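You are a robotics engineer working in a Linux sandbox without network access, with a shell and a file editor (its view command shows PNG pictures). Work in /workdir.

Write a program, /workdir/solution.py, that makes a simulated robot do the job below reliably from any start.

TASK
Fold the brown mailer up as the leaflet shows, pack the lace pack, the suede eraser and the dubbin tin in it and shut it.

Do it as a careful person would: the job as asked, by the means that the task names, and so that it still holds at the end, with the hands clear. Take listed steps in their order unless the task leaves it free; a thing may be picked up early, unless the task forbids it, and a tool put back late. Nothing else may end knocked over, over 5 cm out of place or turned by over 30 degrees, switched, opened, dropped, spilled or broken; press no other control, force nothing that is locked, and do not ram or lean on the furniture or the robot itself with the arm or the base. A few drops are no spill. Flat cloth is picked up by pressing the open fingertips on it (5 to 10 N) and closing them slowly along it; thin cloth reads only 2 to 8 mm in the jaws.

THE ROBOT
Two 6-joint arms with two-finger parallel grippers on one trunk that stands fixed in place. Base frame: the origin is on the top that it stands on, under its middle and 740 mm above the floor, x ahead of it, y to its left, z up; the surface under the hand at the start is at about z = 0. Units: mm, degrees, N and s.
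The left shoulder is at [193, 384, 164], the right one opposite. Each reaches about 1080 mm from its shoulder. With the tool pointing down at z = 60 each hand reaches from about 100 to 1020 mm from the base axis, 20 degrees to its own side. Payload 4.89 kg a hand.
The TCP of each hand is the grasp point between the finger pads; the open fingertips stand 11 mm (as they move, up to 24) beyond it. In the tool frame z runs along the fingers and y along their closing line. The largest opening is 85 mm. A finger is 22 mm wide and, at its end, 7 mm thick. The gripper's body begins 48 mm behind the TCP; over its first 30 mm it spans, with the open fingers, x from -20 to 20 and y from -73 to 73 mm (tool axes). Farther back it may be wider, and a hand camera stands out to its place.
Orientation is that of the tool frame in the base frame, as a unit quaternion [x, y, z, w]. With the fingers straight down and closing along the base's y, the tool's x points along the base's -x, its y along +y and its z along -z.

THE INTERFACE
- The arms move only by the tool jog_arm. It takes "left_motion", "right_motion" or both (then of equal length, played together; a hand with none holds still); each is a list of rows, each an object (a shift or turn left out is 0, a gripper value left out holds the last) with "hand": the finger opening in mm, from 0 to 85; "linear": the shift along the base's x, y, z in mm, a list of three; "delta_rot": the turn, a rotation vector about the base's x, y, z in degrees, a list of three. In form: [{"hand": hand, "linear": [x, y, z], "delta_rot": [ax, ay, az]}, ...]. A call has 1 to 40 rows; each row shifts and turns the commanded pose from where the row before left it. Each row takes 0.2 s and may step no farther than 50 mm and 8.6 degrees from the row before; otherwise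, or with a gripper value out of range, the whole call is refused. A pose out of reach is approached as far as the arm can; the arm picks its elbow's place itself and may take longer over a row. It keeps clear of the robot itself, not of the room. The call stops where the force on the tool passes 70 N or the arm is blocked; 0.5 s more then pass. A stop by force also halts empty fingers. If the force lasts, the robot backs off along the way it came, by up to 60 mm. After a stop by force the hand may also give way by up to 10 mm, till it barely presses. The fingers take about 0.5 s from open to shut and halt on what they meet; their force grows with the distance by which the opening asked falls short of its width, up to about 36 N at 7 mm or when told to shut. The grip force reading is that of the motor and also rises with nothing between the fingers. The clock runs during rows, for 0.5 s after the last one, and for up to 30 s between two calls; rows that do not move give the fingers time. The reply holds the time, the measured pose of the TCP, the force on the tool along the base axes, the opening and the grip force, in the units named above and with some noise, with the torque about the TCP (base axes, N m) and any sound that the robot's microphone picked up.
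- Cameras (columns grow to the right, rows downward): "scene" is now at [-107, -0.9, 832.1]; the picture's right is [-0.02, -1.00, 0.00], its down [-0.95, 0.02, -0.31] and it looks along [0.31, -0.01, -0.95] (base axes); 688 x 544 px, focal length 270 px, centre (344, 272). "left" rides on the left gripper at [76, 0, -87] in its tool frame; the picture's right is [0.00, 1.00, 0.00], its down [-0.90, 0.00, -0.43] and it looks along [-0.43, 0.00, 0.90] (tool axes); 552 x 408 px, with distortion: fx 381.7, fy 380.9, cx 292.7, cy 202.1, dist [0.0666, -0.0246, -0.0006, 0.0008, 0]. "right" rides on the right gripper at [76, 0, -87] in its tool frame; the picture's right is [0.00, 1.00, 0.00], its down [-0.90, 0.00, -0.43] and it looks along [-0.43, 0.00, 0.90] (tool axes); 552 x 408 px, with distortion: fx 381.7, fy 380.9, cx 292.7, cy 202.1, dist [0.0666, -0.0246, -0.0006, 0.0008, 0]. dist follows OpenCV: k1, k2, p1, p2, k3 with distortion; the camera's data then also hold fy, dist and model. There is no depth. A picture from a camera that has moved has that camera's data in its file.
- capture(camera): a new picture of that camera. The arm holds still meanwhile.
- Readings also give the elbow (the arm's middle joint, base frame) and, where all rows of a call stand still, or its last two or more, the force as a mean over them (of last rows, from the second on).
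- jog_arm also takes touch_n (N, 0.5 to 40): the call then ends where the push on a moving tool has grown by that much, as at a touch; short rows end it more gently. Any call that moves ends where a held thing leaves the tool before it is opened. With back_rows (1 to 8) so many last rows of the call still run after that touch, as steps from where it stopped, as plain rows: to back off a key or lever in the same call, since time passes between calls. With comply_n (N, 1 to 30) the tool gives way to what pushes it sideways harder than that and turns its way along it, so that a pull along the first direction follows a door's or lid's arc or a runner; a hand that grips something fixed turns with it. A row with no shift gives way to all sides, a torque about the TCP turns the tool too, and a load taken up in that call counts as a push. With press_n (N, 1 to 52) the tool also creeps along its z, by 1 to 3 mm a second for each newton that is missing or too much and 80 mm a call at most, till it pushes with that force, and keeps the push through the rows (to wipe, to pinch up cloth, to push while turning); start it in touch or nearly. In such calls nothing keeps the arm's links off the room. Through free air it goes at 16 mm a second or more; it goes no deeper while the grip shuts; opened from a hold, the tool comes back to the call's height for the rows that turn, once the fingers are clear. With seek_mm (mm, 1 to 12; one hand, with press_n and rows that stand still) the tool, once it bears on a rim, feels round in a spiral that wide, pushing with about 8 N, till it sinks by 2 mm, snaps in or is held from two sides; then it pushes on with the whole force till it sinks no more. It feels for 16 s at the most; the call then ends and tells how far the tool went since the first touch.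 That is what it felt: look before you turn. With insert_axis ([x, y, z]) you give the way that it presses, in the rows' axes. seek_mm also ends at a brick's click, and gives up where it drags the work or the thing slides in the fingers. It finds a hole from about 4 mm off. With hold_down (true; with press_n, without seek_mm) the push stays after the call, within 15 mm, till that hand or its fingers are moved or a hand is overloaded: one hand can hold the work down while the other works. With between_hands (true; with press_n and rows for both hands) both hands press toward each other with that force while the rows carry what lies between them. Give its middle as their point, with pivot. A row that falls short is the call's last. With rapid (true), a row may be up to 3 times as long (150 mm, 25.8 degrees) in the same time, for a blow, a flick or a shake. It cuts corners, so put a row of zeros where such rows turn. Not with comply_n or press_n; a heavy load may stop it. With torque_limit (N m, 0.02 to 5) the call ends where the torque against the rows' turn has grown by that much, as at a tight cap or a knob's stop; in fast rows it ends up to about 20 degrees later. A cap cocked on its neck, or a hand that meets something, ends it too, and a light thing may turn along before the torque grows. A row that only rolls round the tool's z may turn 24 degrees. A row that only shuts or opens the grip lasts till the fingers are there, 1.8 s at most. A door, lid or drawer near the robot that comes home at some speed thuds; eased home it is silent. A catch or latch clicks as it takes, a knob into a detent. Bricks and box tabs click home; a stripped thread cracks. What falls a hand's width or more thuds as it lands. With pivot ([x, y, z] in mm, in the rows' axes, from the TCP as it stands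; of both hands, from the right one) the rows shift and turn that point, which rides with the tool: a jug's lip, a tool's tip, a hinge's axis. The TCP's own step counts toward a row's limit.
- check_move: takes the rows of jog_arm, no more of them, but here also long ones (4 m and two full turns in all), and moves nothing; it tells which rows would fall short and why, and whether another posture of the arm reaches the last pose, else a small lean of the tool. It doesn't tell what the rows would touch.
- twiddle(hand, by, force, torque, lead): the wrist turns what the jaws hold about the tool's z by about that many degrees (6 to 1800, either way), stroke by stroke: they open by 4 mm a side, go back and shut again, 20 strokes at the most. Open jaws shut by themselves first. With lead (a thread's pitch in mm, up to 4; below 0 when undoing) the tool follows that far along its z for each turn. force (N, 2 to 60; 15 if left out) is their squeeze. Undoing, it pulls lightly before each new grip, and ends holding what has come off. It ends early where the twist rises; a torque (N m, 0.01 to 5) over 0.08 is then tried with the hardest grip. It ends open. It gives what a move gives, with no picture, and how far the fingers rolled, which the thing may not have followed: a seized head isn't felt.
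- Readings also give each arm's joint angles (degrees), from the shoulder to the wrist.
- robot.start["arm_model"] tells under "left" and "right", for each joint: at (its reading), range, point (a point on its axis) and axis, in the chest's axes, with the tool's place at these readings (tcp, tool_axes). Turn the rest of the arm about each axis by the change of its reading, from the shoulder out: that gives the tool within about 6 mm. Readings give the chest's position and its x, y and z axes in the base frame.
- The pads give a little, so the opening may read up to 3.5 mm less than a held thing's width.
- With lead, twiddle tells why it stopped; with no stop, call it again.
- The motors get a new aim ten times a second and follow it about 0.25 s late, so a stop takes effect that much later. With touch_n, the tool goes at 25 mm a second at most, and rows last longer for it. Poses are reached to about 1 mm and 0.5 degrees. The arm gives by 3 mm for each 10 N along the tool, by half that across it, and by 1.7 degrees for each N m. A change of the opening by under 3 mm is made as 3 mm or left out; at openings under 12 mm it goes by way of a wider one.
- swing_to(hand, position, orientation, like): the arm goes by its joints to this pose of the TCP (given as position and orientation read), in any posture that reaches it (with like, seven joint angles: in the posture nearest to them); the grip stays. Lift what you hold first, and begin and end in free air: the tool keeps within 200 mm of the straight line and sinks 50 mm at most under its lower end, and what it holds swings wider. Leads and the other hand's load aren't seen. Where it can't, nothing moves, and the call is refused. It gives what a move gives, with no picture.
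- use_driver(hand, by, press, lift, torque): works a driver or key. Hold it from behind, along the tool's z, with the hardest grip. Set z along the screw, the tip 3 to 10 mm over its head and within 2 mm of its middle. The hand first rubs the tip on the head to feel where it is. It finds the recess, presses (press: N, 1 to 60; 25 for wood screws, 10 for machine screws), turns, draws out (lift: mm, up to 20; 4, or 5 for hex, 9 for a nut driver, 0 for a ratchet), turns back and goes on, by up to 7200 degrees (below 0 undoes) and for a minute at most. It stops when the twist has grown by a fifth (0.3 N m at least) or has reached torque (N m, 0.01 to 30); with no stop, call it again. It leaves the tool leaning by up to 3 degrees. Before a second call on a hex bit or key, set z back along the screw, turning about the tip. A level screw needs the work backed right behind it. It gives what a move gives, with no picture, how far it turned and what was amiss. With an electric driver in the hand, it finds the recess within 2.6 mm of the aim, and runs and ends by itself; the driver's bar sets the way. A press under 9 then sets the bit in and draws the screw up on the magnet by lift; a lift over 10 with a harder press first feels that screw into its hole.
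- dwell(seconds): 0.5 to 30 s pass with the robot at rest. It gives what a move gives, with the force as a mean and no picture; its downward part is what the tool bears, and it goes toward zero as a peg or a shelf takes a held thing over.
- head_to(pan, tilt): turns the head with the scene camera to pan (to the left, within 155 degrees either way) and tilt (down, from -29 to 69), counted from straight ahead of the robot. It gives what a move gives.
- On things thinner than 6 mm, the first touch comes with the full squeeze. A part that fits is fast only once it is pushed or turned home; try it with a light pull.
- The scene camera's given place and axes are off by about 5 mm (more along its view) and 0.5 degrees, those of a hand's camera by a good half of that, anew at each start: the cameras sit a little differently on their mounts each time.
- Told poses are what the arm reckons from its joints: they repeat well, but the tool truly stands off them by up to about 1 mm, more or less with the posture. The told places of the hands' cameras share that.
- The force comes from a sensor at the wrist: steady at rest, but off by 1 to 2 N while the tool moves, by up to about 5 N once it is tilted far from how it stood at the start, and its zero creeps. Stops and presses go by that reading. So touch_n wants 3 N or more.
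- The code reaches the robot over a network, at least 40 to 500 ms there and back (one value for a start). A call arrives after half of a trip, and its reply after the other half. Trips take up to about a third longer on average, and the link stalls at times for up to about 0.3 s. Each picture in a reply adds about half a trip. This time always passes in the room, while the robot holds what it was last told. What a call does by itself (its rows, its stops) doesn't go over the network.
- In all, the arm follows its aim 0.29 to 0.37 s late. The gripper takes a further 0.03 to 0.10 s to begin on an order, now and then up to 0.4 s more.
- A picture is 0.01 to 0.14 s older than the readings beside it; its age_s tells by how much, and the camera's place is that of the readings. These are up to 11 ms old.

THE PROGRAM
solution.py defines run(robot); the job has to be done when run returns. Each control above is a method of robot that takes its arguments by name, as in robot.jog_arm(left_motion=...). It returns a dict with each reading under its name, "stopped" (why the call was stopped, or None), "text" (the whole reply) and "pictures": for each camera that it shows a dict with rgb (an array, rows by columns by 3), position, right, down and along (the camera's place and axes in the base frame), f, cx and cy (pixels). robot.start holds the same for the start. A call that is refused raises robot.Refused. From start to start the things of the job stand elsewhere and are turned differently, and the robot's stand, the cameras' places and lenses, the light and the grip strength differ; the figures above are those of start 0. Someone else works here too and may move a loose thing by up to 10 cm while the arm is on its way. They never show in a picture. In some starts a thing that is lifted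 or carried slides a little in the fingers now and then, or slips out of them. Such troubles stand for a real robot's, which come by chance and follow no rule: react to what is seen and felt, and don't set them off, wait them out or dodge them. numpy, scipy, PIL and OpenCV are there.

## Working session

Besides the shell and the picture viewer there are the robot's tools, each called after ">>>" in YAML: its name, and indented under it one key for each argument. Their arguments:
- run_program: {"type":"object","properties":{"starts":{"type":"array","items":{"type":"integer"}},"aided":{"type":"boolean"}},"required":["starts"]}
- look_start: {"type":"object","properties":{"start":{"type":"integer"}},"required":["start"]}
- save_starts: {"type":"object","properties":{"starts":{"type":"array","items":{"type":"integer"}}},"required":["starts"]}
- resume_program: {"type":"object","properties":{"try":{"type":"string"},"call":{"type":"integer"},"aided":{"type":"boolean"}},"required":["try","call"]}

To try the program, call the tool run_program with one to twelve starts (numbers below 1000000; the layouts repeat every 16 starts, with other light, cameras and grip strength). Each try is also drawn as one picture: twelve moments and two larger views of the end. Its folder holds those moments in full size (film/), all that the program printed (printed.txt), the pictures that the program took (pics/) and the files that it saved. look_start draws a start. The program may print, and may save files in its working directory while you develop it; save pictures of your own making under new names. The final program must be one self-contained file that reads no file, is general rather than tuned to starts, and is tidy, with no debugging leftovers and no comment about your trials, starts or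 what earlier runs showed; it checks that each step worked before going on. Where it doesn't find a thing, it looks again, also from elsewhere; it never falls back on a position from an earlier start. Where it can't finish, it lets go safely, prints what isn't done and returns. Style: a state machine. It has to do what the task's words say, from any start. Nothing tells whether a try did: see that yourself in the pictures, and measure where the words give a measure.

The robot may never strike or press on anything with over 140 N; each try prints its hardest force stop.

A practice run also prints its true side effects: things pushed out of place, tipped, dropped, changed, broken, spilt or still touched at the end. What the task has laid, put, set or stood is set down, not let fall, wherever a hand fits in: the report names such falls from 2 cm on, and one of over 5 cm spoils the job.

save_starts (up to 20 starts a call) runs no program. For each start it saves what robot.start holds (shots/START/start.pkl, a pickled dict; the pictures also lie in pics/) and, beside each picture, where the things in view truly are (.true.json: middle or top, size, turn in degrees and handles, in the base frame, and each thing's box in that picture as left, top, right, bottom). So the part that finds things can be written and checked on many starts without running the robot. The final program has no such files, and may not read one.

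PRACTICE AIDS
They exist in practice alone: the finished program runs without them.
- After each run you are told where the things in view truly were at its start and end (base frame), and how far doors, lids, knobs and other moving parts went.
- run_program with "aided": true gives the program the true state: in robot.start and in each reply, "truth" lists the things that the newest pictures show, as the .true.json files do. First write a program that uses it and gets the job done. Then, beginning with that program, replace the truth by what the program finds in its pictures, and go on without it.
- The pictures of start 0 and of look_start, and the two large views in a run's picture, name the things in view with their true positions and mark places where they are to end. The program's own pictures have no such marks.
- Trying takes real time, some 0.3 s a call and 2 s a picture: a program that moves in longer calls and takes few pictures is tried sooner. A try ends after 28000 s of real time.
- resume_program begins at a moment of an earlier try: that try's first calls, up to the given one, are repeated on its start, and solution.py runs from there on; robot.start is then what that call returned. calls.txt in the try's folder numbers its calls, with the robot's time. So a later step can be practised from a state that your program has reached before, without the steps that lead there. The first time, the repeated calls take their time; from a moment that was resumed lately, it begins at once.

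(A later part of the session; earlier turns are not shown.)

>>> run_program:
  starts: [102,103,104,105,106,107,108,109]
  aided: true

```text
start 102: the program ran to its end; ended at 128 s after 65 calls; force stops 0; side effects: none; picture: runs/052_start102/film.png
truly, at the start (base frame, mm): brown mailer middle [167.0, -70.0, 2.0], turned -126.0 degrees; lace pack middle [173.0, 254.0, 12.0], turned -86.0 degrees; brown mailer inside top [171.0, -73.0, 3.0], turned -126.0 degrees; suede eraser middle [117.0, 248.0, 12.0], turned -81.0 degrees; dubbin tin middle [50.0, 241.0, 13.0], turned -84.0 degrees; door lever middle [664.0, 662.0, 281.0], turned to -0.0 degrees (shut 0.0, open 40.0); mailer leaflet middle [570.0, -106.0, 133.0], turned -105.0 degrees; brown mailer left inner wall middle [288.0, 98.0, 2.0], turned to 0.0 degrees (shut 90.0, open 0.0); brown mailer left lid wing middle [371.0, -87.0, 2.0], turned to 0.0 degrees (shut 90.0, open 0.0); brown mailer left wall top middle [264.0, 66.0, 2.0], turned to 0.0 degrees (shut 90.0, open 0.0); brown mailer left back ear middle [301.0, -33.0, 2.0], turned to 0.0 degrees (shut 90.0, open 0.0); orange t-shirt middle [351.0, 300.0, 30.0], its own corners (two of the hem, then the upper outer ends) [[274.0, 321.0, 2.0], [340.0, 271.0, 4.0], [339.0, 214.0, 1.0], [296.0, 389.0, 1.0]], the middle of its top edge [450.0, 275.0, 9.0], 18% lying open; brown mailer left outer wall middle [241.0, 32.0, 2.0], turned to -0.0 degrees (shut 90.0, open 0.0); brown mailer lid middle [311.0, -173.0, 2.0], turned to -0.0 degrees (shut 90.0, open 0.0); brown mailer back wall middle [240.0, -122.0, 2.0], turned to -0.0 degrees (shut 90.0, open 0.0); brown mailer left front ear middle [159.0, 68.0, 2.0], turned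 to -0.0 degrees (shut 90.0, open 0.0)
truly, at the end (base frame, mm): brown mailer middle [167.0, -70.0, 2.0], turned -126.0 degrees; lace pack middle [173.0, 254.0, 12.0], turned -86.0 degrees; brown mailer inside top [171.0, -73.0, 3.0], turned -126.0 degrees; suede eraser middle [117.0, 248.0, 12.0], turned -81.0 degrees; dubbin tin middle [49.0, 241.0, 13.0], turned -84.0 degrees; goods tray middle [105.0, 247.0, 6.0], turned -84.0 degrees; brown mailer left front ear middle [159.0, 68.0, 2.0], turned to -0.0 degrees (shut 90.0, open 0.0); brown mailer front wall middle [95.0, -19.0, 2.0], turned to -0.0 degrees (shut 90.0, open 0.0); brown mailer left wall top middle [264.0, 66.0, 2.0], turned to 0.0 degrees (shut 90.0, open 0.0); brown mailer left inner wall middle [288.0, 98.0, 2.0], turned to 0.0 degrees (shut 90.0, open 0.0); brown mailer left outer wall middle [241.0, 32.0, 2.0], turned to -0.0 degrees (shut 90.0, open 0.0); orange t-shirt middle [351.0, 300.0, 30.0], its own corners (two of the hem, then the upper outer ends) [[274.0, 321.0, 2.0], [340.0, 271.0, 4.0], [339.0, 214.0, 1.0], [296.0, 389.0, 1.0]], the middle of its top edge [450.0, 275.0, 9.0], 18% lying open
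truly, parts that move: door lever turns from 0 (shut) to 40 (open) degrees: -0 at the start, -0 to -0 on the way, -0 at the end; brown mailer left inner wall turns from 90 (shut) to 0 (open) degrees: 0 at the start, 0 to 0 on the way, 0 at the end; brown mailer left lid wing turns from 90 (shut) to 0 (open) degrees: 0 at the start, 0 to 0 on the way, 0 at the end; brown mailer left wall top turns from 90 (shut) to 0 (open) degrees: 0 at the start, 0 to 0 on the way, 0 at the end; brown mailer left back ear turns from 90 (shut) to 0 (open) degrees: 0 at the start, 0 to 0 on the way, 0 at the end; brown mailer left outer wall turns from 90 (shut) to 0 (open) degrees: -0 at the start, -0 to -0 on the way, -0 at the end; brown mailer lid turns from 90 (shut) to 0 (open) degrees: -0 at the start, -0 to -0 on the way, -0 at the end; brown mailer back wall turns from 90 (shut) to 0 (open) degrees: -0 at the start, -0 to -0 on the way, -0 at the end
[10] 16s survey: M[167 -70] -126 
   lace pack [173.0, 254.0, 12.0] -86.0
   floor 6.756263996522417 width 31.1 32.7
   held [-0.9 -0.4 -1.9] -172.0 0 31.1
   suede eraser [117.0, 248.0, 12.0] -81.0
   floor 6.229657393441144 width 28.1 25.8
   held [ 0.5  0.6 -2.1] -172.0 0 28.1
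   dubbin tin [49.0, 241.0, 13.0] -84.0
   floor 6.853735249159284 width 53.3 26.6
   held [ 0.6 -0.1 -2.2] -166.0 0 53.3

start 103: the program crashed; ended at 70 s after 43 calls; force stops 0; side effects: none; picture: runs/052_start103/film.png
truly, at the start (base frame, mm): brown mailer middle [109.0, -130.0, 2.0], turned -95.0 degrees; lace pack middle [161.0, 284.0, 12.0], turned -90.0 degrees; brown mailer inside top [113.0, -130.0, 3.0], turned -95.0 degrees; suede eraser middle [105.0, 282.0, 12.0], turned -85.0 degrees; dubbin tin middle [37.0, 280.0, 13.0], turned -88.0 degrees; door lever middle [664.0, 661.0, 281.0], turned to -0.0 degrees (shut 0.0, open 40.0); mailer leaflet middle [600.0, -126.0, 133.0], turned -92.0 degrees; brown mailer tuck flap middle [368.0, -152.0, 2.0], turned to -0.0 degrees (shut 90.0, open 0.0); door middle [664.0, 950.0, 259.0], turned to 0.0 degrees (shut 0.0, open 100.0); orange t-shirt middle [351.0, 300.0, 30.0], its own corners (two of the hem, then the upper outer ends) [[274.0, 321.0, 2.0], [340.0, 271.0, 4.0], [339.0, 214.0, 1.0], [296.0, 389.0, 1.0]], the middle of its top edge [450.0, 275.0, 9.0], 18% lying open; brown mailer left lid wing middle [292.0, -41.0, 2.0], turned to 0.0 degrees (shut 90.0, open 0.0); brown mailer lid middle [285.0, -145.0, 2.0], turned to -0.0 degrees (shut 90.0, open 0.0)
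truly, at the end (base frame, mm): brown mailer middle [109.0, -130.0, 2.0], turned -95.0 degrees; lace pack middle [160.0, 284.0, 12.0], turned -90.0 degrees; brown mailer inside top [113.0, -130.0, 3.0], turned -95.0 degrees; suede eraser middle [89.0, 258.0, 12.0], turned -88.0 degrees; dubbin tin middle [37.0, 280.0, 13.0], turned -88.0 degrees; goods tray middle [93.0, 282.0, 6.0], turned -88.0 degrees; brown mailer left wall top middle [123.0, 36.0, 2.0], turned to 0.0 degrees (shut 90.0, open 0.0); orange t-shirt middle [351.0, 300.0, 30.0], its own corners (two of the hem, then the upper outer ends) [[274.0, 321.0, 2.0], [340.0, 271.0, 4.0], [339.0, 214.0, 1.0], [296.0, 389.0, 1.0]], the middle of its top edge [450.0, 275.0, 9.0], 18% lying open; brown mailer left outer wall middle [120.0, -4.0, 2.0], turned to -0.0 degrees (shut 90.0, open 0.0); brown mailer left front ear middle [31.0, -15.0, 2.0], turned to -0.0 degrees (shut 90.0, open 0.0); brown mailer left back ear middle [205.0, -30.0, 2.0], turned to 0.0 degrees (shut 90.0, open 0.0); brown mailer left lid wing middle [292.0, -41.0, 2.0], turned to 0.0 degrees (shut 90.0, open 0.0); brown mailer front wall middle [20.0, -122.0, 2.0], turned to -0.0 degrees (shut 90.0, open 0.0)
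truly, parts that move: door lever turns from 0 (shut) to 40 (open) degrees: -0 at the start, -0 to -0 on the way, -0 at the end; brown mailer tuck flap turns from 90 (shut) to 0 (open) degrees: -0 at the start, -0 to -0 on the way, -0 at the end; door turns from 0 (shut) to 100 (open) degrees: 0 at the start, 0 to 0 on the way, 0 at the end; brown mailer left lid wing turns from 90 (shut) to 0 (open) degrees: 0 at the start, 0 to 0 on the way, 0 at the end; brown mailer lid turns from 90 (shut) to 0 (open) degrees: -0 at the start, -0 to -0 on the way, -0 at the end; brown mailer left back ear turns from 90 (shut) to 0 (open) degrees: 0 at the start, 0 to 0 on the way, 0 at the end; brown mailer back wall turns from 90 (shut) to 0 (open) degrees: -0 at the start, -0 to -0 on the way, -0 at the end; brown mailer left outer wall turns from 90 (shut) to 0 (open) degrees: -0 at the start, -0 to -0 on the way, -0 at the end
[10] 15s survey: M[ 109 -130] -95 
   lace pack [161.0, 284.0, 12.0] -90.0
   floor 7.249479452054796 width 31.1 27.1
   held [-0.   0.7 -2. ] -172.0 0 31.1
   suede eraser [87.0, 257.0, 12.0] -90.0
  [39] stop: stopped in row 3 (right hand): the held thing left the tool; the commanded pose is now the
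   floor 19.302225078609027 width 19.9 0.0
FAILED suede eraser the suede eraser is not between the jaws 19.9 [ 86.9 252.   47.3] ht_elbow: [110.0, -205.9, 528.0]
right joints allow a turn about the tool's z of: [190.0, -160.0]
chest position: [0.1, -0.0, 164.1]
chest axes: [[1.0, 0.0, 0.0], [0.0, 1.0, 0.0], [0.0, 0.0, 1.0]]
stopped in row 3 (right hand): the held thing left the tool; the commanded pose is now the measured one
Traceback (most recent call last):
  File "solution.py", line 902, in run
    job.pick(good)
    ~~~~~~~~^^^^^^
  File "solution.py", line 770, in pick
    raise Failed(f'the {good.name} is not between the jaws')
<run_path>.Failed: the suede eraser is not between the jaws

During handling of the above exception, another exception occurred:

Traceback (most recent call last):
  File "solution.py", line 912, in run
    snap(hand, 'lost', good=good.name); hand.fly(hand.aim.opened(85).raised())
                                        ~~~~~~~~^^^^^^^^^^^^^^^^^^^^^^^^^^^^^^
  File "solution.py", line 216, in fly
    raise Failed(f'the {self.name} arm cannot reach {goal.point.round()}')
<run_path>.Failed: the right arm cannot reach [ 87. 257. 290.]

start 104: the program ran to its end; ended at 141 s after 66 calls; force stops 0; side effects: none; picture: runs/052_start104/film.png
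truly, at the start (base frame, mm): brown mailer middle [174.0, -50.0, 2.0], turned -82.0 degrees; lace pack middle [148.0, 282.0, 12.0], turned -91.0 degrees; brown mailer inside top [177.0, -50.0, 3.0], turned -82.0 degrees; suede eraser middle [92.0, 280.0, 12.0], turned -86.0 degrees; dubbin tin middle [24.0, 279.0, 13.0], turned -89.0 degrees; orange t-shirt middle [351.0, 300.0, 30.0], its own corners (two of the hem, then the upper outer ends) [[274.0, 321.0, 2.0], [340.0, 271.0, 4.0], [339.0, 214.0, 1.0], [296.0, 389.0, 1.0]], the middle of its top edge [450.0, 275.0, 9.0], 18% lying open; brown mailer left lid wing middle [333.0, 78.0, 2.0], turned to 0.0 degrees (shut 90.0, open 0.0); mailer leaflet middle [603.0, -7.0, 133.0], turned -97.0 degrees; brown mailer tuck flap middle [431.0, -14.0, 2.0], turned to -0.0 degrees (shut 90.0, open 0.0); brown mailer lid middle [348.0, -26.0, 2.0], turned to -0.0 degrees (shut 90.0, open 0.0); brown mailer left back ear middle [245.0, 69.0, 2.0], turned to 0.0 degrees (shut 90.0, open 0.0); brown mailer back wall middle [262.0, -38.0, 2.0], turned to -0.0 degrees (shut 90.0, open 0.0); brown mailer right lid wing middle [362.0, -130.0, 2.0], turned to 0.0 degrees (shut 90.0, open 0.0); brown mailer left outer wall middle [156.0, 75.0, 2.0], turned to -0.0 degrees (shut 90.0, open 0.0); brown mailer left wall top middle [150.0, 115.0, 2.0], turned to 0.0 degrees (shut 90.0, open 0.0); brown mailer right back ear middle [275.0, -145.0, 2.0], turned to 0.0 degrees (shut 90.0, open 0.0)
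truly, at the end (base frame, mm): brown mailer middle [174.0, -50.0, 2.0], turned -82.0 degrees; lace pack middle [147.0, 281.0, 12.0], turned -91.0 degrees; suede eraser middle [91.0, 281.0, 12.0], turned -86.0 degrees; dubbin tin middle [24.0, 279.0, 13.0], turned -88.0 degrees; goods tray middle [80.0, 280.0, 6.0], turned -89.0 degrees; brown mailer left inner wall middle [145.0, 155.0, 2.0], turned to 0.0 degrees (shut 90.0, open 0.0); brown mailer left wall top middle [150.0, 115.0, 2.0], turned to 0.0 degrees (shut 90.0, open 0.0); brown mailer left front ear middle [72.0, 44.0, 2.0], turned to -0.0 degrees (shut 90.0, open 0.0); brown mailer left outer wall middle [156.0, 75.0, 2.0], turned to -0.0 degrees (shut 90.0, open 0.0); orange t-shirt middle [351.0, 300.0, 30.0], its own corners (two of the hem, then the upper outer ends) [[274.0, 321.0, 2.0], [340.0, 271.0, 4.0], [339.0, 214.0, 1.0], [296.0, 389.0, 1.0]], the middle of its top edge [450.0, 275.0, 9.0], 18% lying open
truly, parts that move: brown mailer left lid wing turns from 90 (shut) to 0 (open) degrees: 0 at the start, 0 to 0 on the way, 0 at the end; brown mailer tuck flap turns from 90 (shut) to 0 (open) degrees: -0 at the start, -0 to -0 on the way, -0 at the end; brown mailer lid turns from 90 (shut) to 0 (open) degrees: -0 at the start, -0 to -0 on the way, -0 at the end; brown mailer left back ear turns from 90 (shut) to 0 (open) degrees: 0 at the start, 0 to 0 on the way, 0 at the end; brown mailer back wall turns from 90 (shut) to 0 (open) degrees: -0 at the start, -0 to -0 on the way, -0 at the end; brown mailer right lid wing turns from 90 (shut) to 0 (open) degrees: 0 at the start, 0 to 0 on the way, 0 at the end; brown mailer left outer wall turns from 90 (shut) to 0 (open) degrees: -0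 at the start, -0 to -0 on the way, -0 at the end; brown mailer left wall top turns from 90 (shut) to 0 (open) degrees: 0 at the start, 0 to 0 on the way, 0 at the end
[10] 19s survey: M[174 -50] -82 
   lace pack [148.0, 282.0, 12.0] -91.0
   floor 6.843222963094178 width 31.6 19.6
   held [ 0.1 -0.3 -2.1] -172.0 0 31.6
   suede eraser [92.0, 280.0, 12.0] -86.0
   floor 6.621713405645906 width 27.9 20.6
   held [ 0.5  0.6 -2.1] -172.0 0 27.9
   dubbin tin [24.0, 279.0, 13.0] -89.0
   floor 6.954244455583135 width 53.6 19.3
   held [-0.5  0.7 -1.9] -170.0 0 53.6

start 105: the program ran to its end; ended at 127 s after 65 calls; force stops 0; side effects: none; picture: runs/052_start105/film.png
truly, at the start (base frame, mm): brown mailer middle [150.0, -106.0, 2.0], turned -107.0 degrees; lace pack middle [159.0, 259.0, 12.0], turned -78.0 degrees; brown mailer inside top [154.0, -107.0, 3.0], turned -107.0 degrees; suede eraser middle [105.0, 246.0, 12.0], turned -73.0 degrees; dubbin tin middle [39.0, 229.0, 13.0], turned -76.0 degrees; mailer leaflet middle [566.0, 18.0, 133.0], turned -85.0 degrees; brown mailer left lid wing middle [348.0, -55.0, 2.0], turned to 0.0 degrees (shut 90.0, open 0.0); brown mailer tuck flap middle [400.0, -180.0, 2.0], turned to -0.0 degrees (shut 90.0, open 0.0); door middle [664.0, 950.0, 259.0], turned to 0.0 degrees (shut 0.0, open 100.0); brown mailer left back ear middle [265.0, -27.0, 2.0], turned to 0.0 degrees (shut 90.0, open 0.0); brown mailer lid middle [319.0, -156.0, 2.0], turned to -0.0 degrees (shut 90.0, open 0.0); brown mailer back wall middle [236.0, -131.0, 2.0], turned to -0.0 degrees (shut 90.0, open 0.0); brown mailer left inner wall middle [209.0, 93.0, 2.0], turned to 0.0 degrees (shut 90.0, open 0.0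); brown mailer left wall top middle [198.0, 54.0, 2.0], turned to 0.0 degrees (shut 90.0, open 0.0); brown mailer left outer wall middle [186.0, 15.0, 2.0], turned to -0.0 degrees (shut 90.0, open 0.0); orange t-shirt middle [351.0, 300.0, 30.0], its own corners (two of the hem, then the upper outer ends) [[274.0, 321.0, 2.0], [340.0, 271.0, 4.0], [339.0, 214.0, 1.0], [296.0, 389.0, 1.0]], the middle of its top edge [450.0, 275.0, 9.0], 18% lying open
truly, at the end (base frame, mm): brown mailer middle [150.0, -106.0, 2.0], turned -107.0 degrees; lace pack middle [159.0, 259.0, 12.0], turned -78.0 degrees; brown mailer inside top [154.0, -107.0, 3.0], turned -107.0 degrees; suede eraser middle [104.0, 246.0, 12.0], turned -73.0 degrees; dubbin tin middle [39.0, 229.0, 13.0], turned -76.0 degrees; goods tray middle [93.0, 243.0, 6.0], turned -76.0 degrees; brown mailer left inner wall middle [209.0, 93.0, 2.0], turned to 0.0 degrees (shut 90.0, open 0.0); orange t-shirt middle [351.0, 300.0, 30.0], its own corners (two of the hem, then the upper outer ends) [[274.0, 321.0, 2.0], [340.0, 271.0, 4.0], [339.0, 214.0, 1.0], [296.0, 389.0, 1.0]], the middle of its top edge [450.0, 275.0, 9.0], 18% lying open; brown mailer front wall middle [65.0, -80.0, 2.0], turned to -0.0 degrees (shut 90.0, open 0.0)
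truly, parts that move: brown mailer left lid wing turns from 90 (shut) to 0 (open) degrees: 0 at the start, 0 to 0 on the way, 0 at the end; brown mailer tuck flap turns from 90 (shut) to 0 (open) degrees: -0 at the start, -0 to -0 on the way, -0 at the end; door turns from 0 (shut) to 100 (open) degrees: 0 at the start, 0 to 0 on the way, 0 at the end; brown mailer left back ear turns from 90 (shut) to 0 (open) degrees: 0 at the start, 0 to 0 on the way, 0 at the end; brown mailer lid turns from 90 (shut) to 0 (open) degrees: -0 at the start, -0 to -0 on the way, -0 at the end; brown mailer back wall turns from 90 (shut) to 0 (open) degrees: -0 at the start, -0 to -0 on the way, -0 at the end; brown mailer left inner wall turns from 90 (shut) to 0 (open) degrees: 0 at the start, 0 to 0 on the way, 0 at the end; brown mailer left wall top turns from 90 (shut) to 0 (open) degrees: 0 at the start, 0 to 0 on the way, 0 at the end
[10] 16s survey: M[ 150 -106] -107 
   lace pack [159.0, 259.0, 12.0] -78.0
   floor 6.453759112253351 width 31.5 21.7
   held [-0.3  0.7 -3. ] -172.0 0 31.5
   suede eraser [105.0, 246.0, 12.0] -73.0
   floor 6.105491262384199 width 28.0 22.2
   held [ 0.4 -0.4 -3.1] -172.0 0 28.0
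   dubbin tin [39.0, 229.0, 13.0] -76.0
   floor 6.654243730747027 width 53.5 22.6
   held [-0.5  0.7 -1.9] -158.0 0 53.5

start 106: the program crashed; ended at 119 s after 68 calls; force stops 0; side effects: none; picture: runs/052_start106/film.png
truly, at the start (base frame, mm): brown mailer middle [101.0, -147.0, 2.0], turned -99.0 degrees; lace pack middle [164.0, 253.0, 12.0], turned -97.0 degrees; brown mailer inside top [105.0, -148.0, 3.0], turned -99.0 degrees; suede eraser middle [109.0, 258.0, 12.0], turned -92.0 degrees; dubbin tin middle [41.0, 264.0, 13.0], turned -95.0 degrees; mailer leaflet middle [597.0, -6.0, 133.0], turned -84.0 degrees; brown mailer left lid wing middle [291.0, -73.0, 2.0], turned to 0.0 degrees (shut 90.0, open 0.0); brown mailer tuck flap middle [358.0, -189.0, 2.0], turned to -0.0 degrees (shut 90.0, open 0.0); orange t-shirt middle [351.0, 300.0, 30.0], its own corners (two of the hem, then the upper outer ends) [[274.0, 321.0, 2.0], [340.0, 271.0, 4.0], [339.0, 214.0, 1.0], [296.0, 389.0, 1.0]], the middle of its top edge [450.0, 275.0, 9.0], 18% lying open; door middle [664.0, 950.0, 259.0], turned to 0.0 degrees (shut 0.0, open 100.0); brown mailer left back ear middle [205.0, -55.0, 2.0], turned to 0.0 degrees (shut 90.0, open 0.0); brown mailer lid middle [275.0, -176.0, 2.0], turned to -0.0 degrees (shut 90.0, open 0.0)
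truly, at the end (base frame, mm): brown mailer middle [101.0, -147.0, 2.0], turned -99.0 degrees; lace pack middle [164.0, 253.0, 12.0], turned -97.0 degrees; brown mailer inside top [105.0, -148.0, 3.0], turned -99.0 degrees; suede eraser middle [109.0, 258.0, 12.0], turned -92.0 degrees; dubbin tin middle [41.0, 265.0, 13.0], turned -95.0 degrees; goods tray middle [97.0, 259.0, 6.0], turned -95.0 degrees; brown mailer left inner wall middle [134.0, 57.0, 2.0], turned to 0.0 degrees (shut 90.0, open 0.0); brown mailer left wall top middle [128.0, 17.0, 2.0], turned to 0.0 degrees (shut 90.0, open 0.0); orange t-shirt middle [351.0, 300.0, 30.0], its own corners (two of the hem, then the upper outer ends) [[274.0, 321.0, 2.0], [340.0, 271.0, 4.0], [339.0, 214.0, 1.0], [296.0, 389.0, 1.0]], the middle of its top edge [450.0, 275.0, 9.0], 18% lying open; brown mailer left front ear middle [32.0, -27.0, 2.0], turned to -0.0 degrees (shut 90.0, open 0.0); brown mailer left outer wall middle [121.0, -23.0, 2.0], turned to -0.0 degrees (shut 90.0, open 0.0)
truly, parts that move: brown mailer left lid wing turns from 90 (shut) to 0 (open) degrees: 0 at the start, 0 to 0 on the way, 0 at the end; brown mailer tuck flap turns from 90 (shut) to 0 (open) degrees: -0 at the start, -0 to -0 on the way, -0 at the end; door turns from 0 (shut) to 100 (open) degrees: 0 at the start, 0 to 0 on the way, 0 at the end; brown mailer left back ear turns from 90 (shut) to 0 (open) degrees: 0 at the start, 0 to 0 on the way, 0 at the end; brown mailer lid turns from 90 (shut) to 0 (open) degrees: -0 at the start, -0 to -0 on the way, -0 at the end; brown mailer back wall turns from 90 (shut) to 0 (open) degrees: -0 at the start, -0 to -0 on the way, -0 at the end; brown mailer left outer wall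 turns from 90 (shut) to 0 (open) degrees: -0 at the start, -0 to -0 on the way, -0 at the end; brown mailer left wall top turns from 90 (shut) to 0 (open) degrees: 0 at the start, 0 to 0 on the way, 0 at the end
[11] 16s survey: M[ 101 -147] -99 
   lace pack [164.0, 253.0, 12.0] -97.0
   floor 6.43223116389197 width 31.3 33.0
   held [ 0.1 -0.3 -2.1] -172.0 0 31.3
   suede eraser [109.0, 258.0, 12.0] -92.0
   floor 6.515309362565944 width 27.9 33.6
   held [-0.4 -0.6 -2. ] -172.0 0 27.9
   dubbin tin [41.0, 264.0, 13.0] -95.0
   floor 6.939513845618725 width 53.1 33.8
   held [-1.4 -0.4 -1.8] -177.0 0 53.1
Traceback (most recent call last):
  File "solution.py", line 914, in run
    hand.fly(hand.aim.raised())
    ~~~~~~~~^^^^^^^^^^^^^^^^^^^
  File "solution.py", line 216, in fly
    raise Failed(f'the {self.name} arm cannot reach {goal.point.round()}')
<run_path>.Failed: the right arm cannot reach [ 41. 264. 290.]

start 107: the program crashed; ended at 132 s after 67 calls; force stops 0; side effects: none; picture: runs/052_start107/film.png
truly, at the start (base frame, mm): brown mailer middle [130.0, -126.0, 2.0], turned -83.0 degrees; lace pack middle [156.0, 244.0, 12.0], turned -106.0 degrees; suede eraser middle [102.0, 258.0, 12.0], turned -101.0 degrees; dubbin tin middle [36.0, 274.0, 13.0], turned -104.0 degrees; door lever middle [664.0, 661.0, 281.0], turned to -0.0 degrees (shut 0.0, open 40.0); mailer leaflet middle [532.0, -146.0, 133.0], turned -90.0 degrees; brown mailer tuck flap middle [388.0, -94.0, 2.0], turned to -0.0 degrees (shut 90.0, open 0.0); brown mailer lid middle [305.0, -104.0, 2.0], turned to -0.0 degrees (shut 90.0, open 0.0); door middle [664.0, 950.0, 259.0], turned to 0.0 degrees (shut 0.0, open 100.0); orange t-shirt middle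 [351.0, 300.0, 30.0], its own corners (two of the hem, then the upper outer ends) [[274.0, 321.0, 2.0], [340.0, 271.0, 4.0], [339.0, 214.0, 1.0], [296.0, 389.0, 1.0]], the middle of its top edge [450.0, 275.0, 9.0], 18% lying open; brown mailer right lid wing middle [317.0, -208.0, 2.0], turned to 0.0 degrees (shut 90.0, open 0.0); brown mailer back wall middle [218.0, -115.0, 2.0], turned to -0.0 degrees (shut 90.0, open 0.0)
truly, at the end (base frame, mm): brown mailer middle [130.0, -126.0, 2.0], turned -83.0 degrees; lace pack middle [156.0, 245.0, 12.0], turned -106.0 degrees; suede eraser middle [102.0, 258.0, 12.0], turned -101.0 degrees; dubbin tin middle [36.0, 274.0, 13.0], turned -104.0 degrees; goods tray middle [91.0, 261.0, 6.0], turned -104.0 degrees; orange t-shirt middle [351.0, 300.0, 30.0], its own corners (two of the hem, then the upper outer ends) [[274.0, 321.0, 2.0], [340.0, 271.0, 4.0], [339.0, 214.0, 1.0], [296.0, 389.0, 1.0]], the middle of its top edge [450.0, 275.0, 9.0], 18% lying open; brown mailer left front ear middle [30.0, -30.0, 2.0], turned to -0.0 degrees (shut 90.0, open 0.0)
truly, parts that move: door lever turns from 0 (shut) to 40 (open) degrees: -0 at the start, -0 to -0 on the way, -0 at the end; brown mailer tuck flap turns from 90 (shut) to 0 (open) degrees: -0 at the start, -0 to -0 on the way, -0 at the end; brown mailer lid turns from 90 (shut) to 0 (open) degrees: -0 at the start, -0 to -0 on the way, -0 at the end; door turns from 0 (shut) to 100 (open) degrees: 0 at the start, 0 to 0 on the way, 0 at the end; brown mailer right lid wing turns from 90 (shut) to 0 (open) degrees: 0 at the start, 0 to 0 on the way, 0 at the end; brown mailer back wall turns from 90 (shut) to 0 (open) degrees: -0 at the start, -0 to -0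 on the way, -0 at the end; brown mailer right back ear turns from 90 (shut) to 0 (open) degrees: 0 at the start, 0 to 0 on the way, 0 at the end; brown mailer left outer wall turns from 90 (shut) to 0 (open) degrees: -0 at the start, -0 to -0 on the way, -0 at the end
[10] 18s survey: M[ 130 -126] -83 
   lace pack [156.0, 244.0, 12.0] -106.0
   floor 6.459538491999208 width 31.4 28.1
   held [-0.9 -0.4 -1.9] -172.0 0 31.4
   suede eraser [102.0, 258.0, 12.0] -101.0
   floor 6.419395539735941 width 28.2 27.7
   held [-1.3 -0.7 -1.8] -172.0 0 28.2
   dubbin tin [36.0, 275.0, 13.0] -104.0
   floor 6.554241556256111 width 53.1 28.3
   held [-0.4 -0.3 -2. ] 174.0 0 53.1
Traceback (most recent call last):
  File "solution.py", line 914, in run
    hand.fly(hand.aim.raised())
    ~~~~~~~~^^^^^^^^^^^^^^^^^^^
  File "solution.py", line 216, in fly
    raise Failed(f'the {self.name} arm cannot reach {goal.point.round()}')
<run_path>.Failed: the right arm cannot reach [ 36. 275. 290.]

start 108: the program crashed; ended at 123 s after 67 calls; force stops 0; side effects: none; picture: runs/052_start108/film.png
truly, at the start (base frame, mm): brown mailer middle [170.0, -10.0, 2.0], turned -122.0 degrees; lace pack middle [164.0, 280.0, 12.0], turned -87.0 degrees; brown mailer inside top [174.0, -12.0, 3.0], turned -122.0 degrees; suede eraser middle [108.0, 275.0, 12.0], turned -82.0 degrees; dubbin tin middle [40.0, 268.0, 13.0], turned -85.0 degrees; mailer leaflet middle [597.0, -64.0, 133.0], turned -84.0 degrees; brown mailer left lid wing middle [374.0, -13.0, 2.0], turned to 0.0 degrees (shut 90.0, open 0.0); brown mailer left back ear middle [301.0, 36.0, 2.0], turned to 0.0 degrees (shut 90.0, open 0.0); brown mailer tuck flap middle [391.0, -147.0, 2.0], turned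 to -0.0 degrees (shut 90.0, open 0.0); brown mailer lid middle [320.0, -103.0, 2.0], turned to -0.0 degrees (shut 90.0, open 0.0); brown mailer left inner wall middle [279.0, 166.0, 2.0], turned to 0.0 degrees (shut 90.0, open 0.0); brown mailer left wall top middle [258.0, 132.0, 2.0], turned to 0.0 degrees (shut 90.0, open 0.0); brown mailer left outer wall middle [236.0, 97.0, 2.0], turned to -0.0 degrees (shut 90.0, open 0.0); door lever middle [664.0, 661.0, 281.0], turned to -0.0 degrees (shut 0.0, open 40.0); orange t-shirt middle [351.0, 300.0, 30.0], its own corners (two of the hem, then the upper outer ends) [[274.0, 321.0, 2.0], [340.0, 271.0, 4.0], [339.0, 214.0, 1.0], [296.0, 389.0, 1.0]], the middle of its top edge [450.0, 275.0, 9.0], 18% lying open; brown mailer back wall middle [246.0, -57.0, 2.0], turned to -0.0 degrees (shut 90.0, open 0.0)
truly, at the end (base frame, mm): brown mailer middle [170.0, -10.0, 2.0], turned -122.0 degrees; lace pack middle [163.0, 280.0, 12.0], turned -87.0 degrees; brown mailer inside top [174.0, -12.0, 3.0], turned -122.0 degrees; suede eraser middle [108.0, 275.0, 12.0], turned -82.0 degrees; dubbin tin middle [40.0, 268.0, 13.0], turned -84.0 degrees; goods tray middle [95.0, 274.0, 6.0], turned -85.0 degrees; brown mailer left front ear middle [152.0, 128.0, 2.0], turned to -0.0 degrees (shut 90.0, open 0.0); brown mailer front wall middle [95.0, 36.0, 2.0], turned to -0.0 degrees (shut 90.0, open 0.0); brown mailer left wall top middle [258.0, 132.0, 2.0], turned to 0.0 degrees (shut 90.0, open 0.0); brown mailer left outer wall middle [236.0, 97.0, 2.0], turned to -0.0 degrees (shut 90.0, open 0.0); brown mailer left inner wall middle [279.0, 166.0, 2.0], turned to 0.0 degrees (shut 90.0, open 0.0); orange t-shirt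 middle [351.0, 300.0, 30.0], its own corners (two of the hem, then the upper outer ends) [[274.0, 321.0, 2.0], [340.0, 271.0, 4.0], [339.0, 214.0, 1.0], [296.0, 389.0, 1.0]], the middle of its top edge [450.0, 275.0, 9.0], 18% lying open; brown mailer right front ear middle [39.0, -56.0, 2.0], turned to -0.0 degrees (shut 90.0, open 0.0); brown mailer left back ear middle [301.0, 36.0, 2.0], turned to 0.0 degrees (shut 90.0, open 0.0)
truly, parts that move: brown mailer left lid wing turns from 90 (shut) to 0 (open) degrees: 0 at the start, 0 to 0 on the way, 0 at the end; brown mailer left back ear turns from 90 (shut) to 0 (open) degrees: 0 at the start, 0 to 0 on the way, 0 at the end; brown mailer tuck flap turns from 90 (shut) to 0 (open) degrees: -0 at the start, -0 to -0 on the way, -0 at the end; brown mailer lid turns from 90 (shut) to 0 (open) degrees: -0 at the start, -0 to -0 on the way, -0 at the end; brown mailer left inner wall turns from 90 (shut) to 0 (open) degrees: 0 at the start, 0 to 0 on the way, 0 at the end; brown mailer left wall top turns from 90 (shut) to 0 (open) degrees: 0 at the start, 0 to 0 on the way, 0 at the end; brown mailer left outer wall turns from 90 (shut) to 0 (open) degrees: -0 at the start, -0 to -0 on the way, -0 at the end; door lever turns from 0 (shut) to 40 (open) degrees: -0 at the start, -0 to -0 on the way, -0 at the end
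[10] 15s survey: M[170 -10] -122 
   lace pack [164.0, 280.0, 12.0] -87.0
   floor 7.031075489875356 width 31.6 20.8
   held [-0.9 -0.4 -1.9] -172.0 0 31.6
   suede eraser [108.0, 275.0, 12.0] -82.0
   floor 6.79699736723304 width 28.4 16.7
   held [-0.4 -0.6 -2. ] -171.0 0 28.4
   dubbin tin [40.0, 268.0, 13.0] -85.0
   floor 7.039518013763322 width 53.2 16.6
   held [-1.2 -1.4 -1.8] -166.0 0 53.2
Traceback (most recent call last):
  File "solution.py", line 914, in run
    hand.fly(hand.aim.raised())
    ~~~~~~~~^^^^^^^^^^^^^^^^^^^
  File "solution.py", line 216, in fly
    raise Failed(f'the {self.name} arm cannot reach {goal.point.round()}')
<run_path>.Failed: the right arm cannot reach [ 40. 268. 290.]

start 109: the program ran to its end; ended at 145 s after 67 calls; force stops 0; side effects: none; picture: runs/052_start109/film.png
truly, at the start (base frame, mm): brown mailer middle [145.0, -105.0, 2.0], turned -70.0 degrees; lace pack middle [195.0, 245.0, 12.0], turned -86.0 degrees; brown mailer inside top [149.0, -104.0, 3.0], turned -70.0 degrees; suede eraser middle [139.0, 240.0, 12.0], turned -81.0 degrees; dubbin tin middle [72.0, 233.0, 13.0], turned -84.0 degrees; door lever middle [664.0, 661.0, 281.0], turned to -0.0 degrees (shut 0.0, open 40.0); mailer leaflet middle [546.0, -118.0, 133.0], turned -82.0 degrees; brown mailer tuck flap middle [389.0, -16.0, 2.0], turned to -0.0 degrees (shut 90.0, open 0.0); brown mailer lid middle [311.0, -45.0, 2.0], turned to -0.0 degrees (shut 90.0, open 0.0); brown mailer left lid wing middle [273.0, 53.0, 2.0], turned to 0.0 degrees (shut 90.0, open 0.0); brown mailer right lid wing middle [346.0, -143.0, 2.0], turned to 0.0 degrees (shut 90.0, open 0.0); brown mailer back wall middle [229.0, -75.0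, 2.0], turned to -0.0 degrees (shut 90.0, open 0.0); orange t-shirt middle [351.0, 300.0, 30.0], its own corners (two of the hem, then the upper outer ends) [[274.0, 321.0, 2.0], [340.0, 271.0, 4.0], [339.0, 214.0, 1.0], [296.0, 389.0, 1.0]], the middle of its top edge [450.0, 275.0, 9.0], 18% lying open; brown mailer left back ear middle [190.0, 26.0, 2.0], turned to 0.0 degrees (shut 90.0, open 0.0); brown mailer right back ear middle [264.0, -176.0, 2.0], turned to 0.0 degrees (shut 90.0, open 0.0); door middle [664.0, 950.0, 259.0], turned to 0.0 degrees (shut 0.0, open 100.0)
truly, at the end (base frame, mm): brown mailer middle [145.0, -105.0, 2.0], turned -70.0 degrees; lace pack middle [194.0, 246.0, 12.0], turned -86.0 degrees; brown mailer inside top [149.0, -104.0, 3.0], turned -70.0 degrees; suede eraser middle [139.0, 240.0, 12.0], turned -81.0 degrees; dubbin tin middle [72.0, 233.0, 13.0], turned -84.0 degrees; goods tray middle [127.0, 239.0, 6.0], turned -84.0 degrees; brown mailer left inner wall middle [74.0, 89.0, 2.0], turned to 0.0 degrees (shut 90.0, open 0.0); brown mailer left wall top middle [87.0, 51.0, 2.0], turned to 0.0 degrees (shut 90.0, open 0.0); brown mailer left outer wall middle [101.0, 13.0, 2.0], turned to -0.0 degrees (shut 90.0, open 0.0); brown mailer left back ear middle [190.0, 26.0, 2.0], turned to 0.0 degrees (shut 90.0, open 0.0); orange t-shirt middle [351.0, 300.0, 30.0], its own corners (two of the hem, then the upper outer ends) [[274.0, 321.0, 2.0], [340.0, 271.0, 4.0], [339.0, 214.0, 1.0], [296.0, 389.0, 1.0]], the middle of its top edge [450.0, 275.0, 9.0], 18% lying open; brown mailer left lid wing middle [273.0, 53.0, 2.0], turned to 0.0 degrees (shut 90.0, open 0.0); brown mailer left front ear middle [26.0, -34.0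, 2.0], turned to -0.0 degrees (shut 90.0, open 0.0)
truly, parts that move: door lever turns from 0 (shut) to 40 (open) degrees: -0 at the start, -0 to -0 on the way, -0 at the end; brown mailer tuck flap turns from 90 (shut) to 0 (open) degrees: -0 at the start, -0 to -0 on the way, -0 at the end; brown mailer lid turns from 90 (shut) to 0 (open) degrees: -0 at the start, -0 to -0 on the way, -0 at the end; brown mailer left lid wing turns from 90 (shut) to 0 (open) degrees: 0 at the start, 0 to 0 on the way, 0 at the end; brown mailer right lid wing turns from 90 (shut) to 0 (open) degrees: 0 at the start, 0 to 0 on the way, 0 at the end; brown mailer back wall turns from 90 (shut) to 0 (open) degrees: -0 at the start, -0 to -0 on the way, -0 at the end; brown mailer left back ear turns from 90 (shut) to 0 (open) degrees: 0 at the start, 0 to 0 on the way, 0 at the end; brown mailer right back ear turns from 90 (shut) to 0 (open) degrees: 0 at the start, 0 to 0 on the way, 0 at the end
[11] 21s survey: M[ 145 -105] -70 
   lace pack [195.0, 245.0, 12.0] -86.0
   floor 6.2492776828281045 width 31.1 34.9
   held [-1.1 -0.4 -2.8] -172.0 0 31.1
   suede eraser [139.0, 240.0, 12.0] -81.0
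   floor 6.312588774799725 width 28.1 34.9
   held [-0.5  0.4 -1.9] -172.0 0 28.1
   dubbin tin [72.0, 233.0, 13.0] -84.0
   floor 6.639453507955659 width 53.3 36.1
   held [-0.4 -0.3 -2. ] -166.0 0 53.3
```

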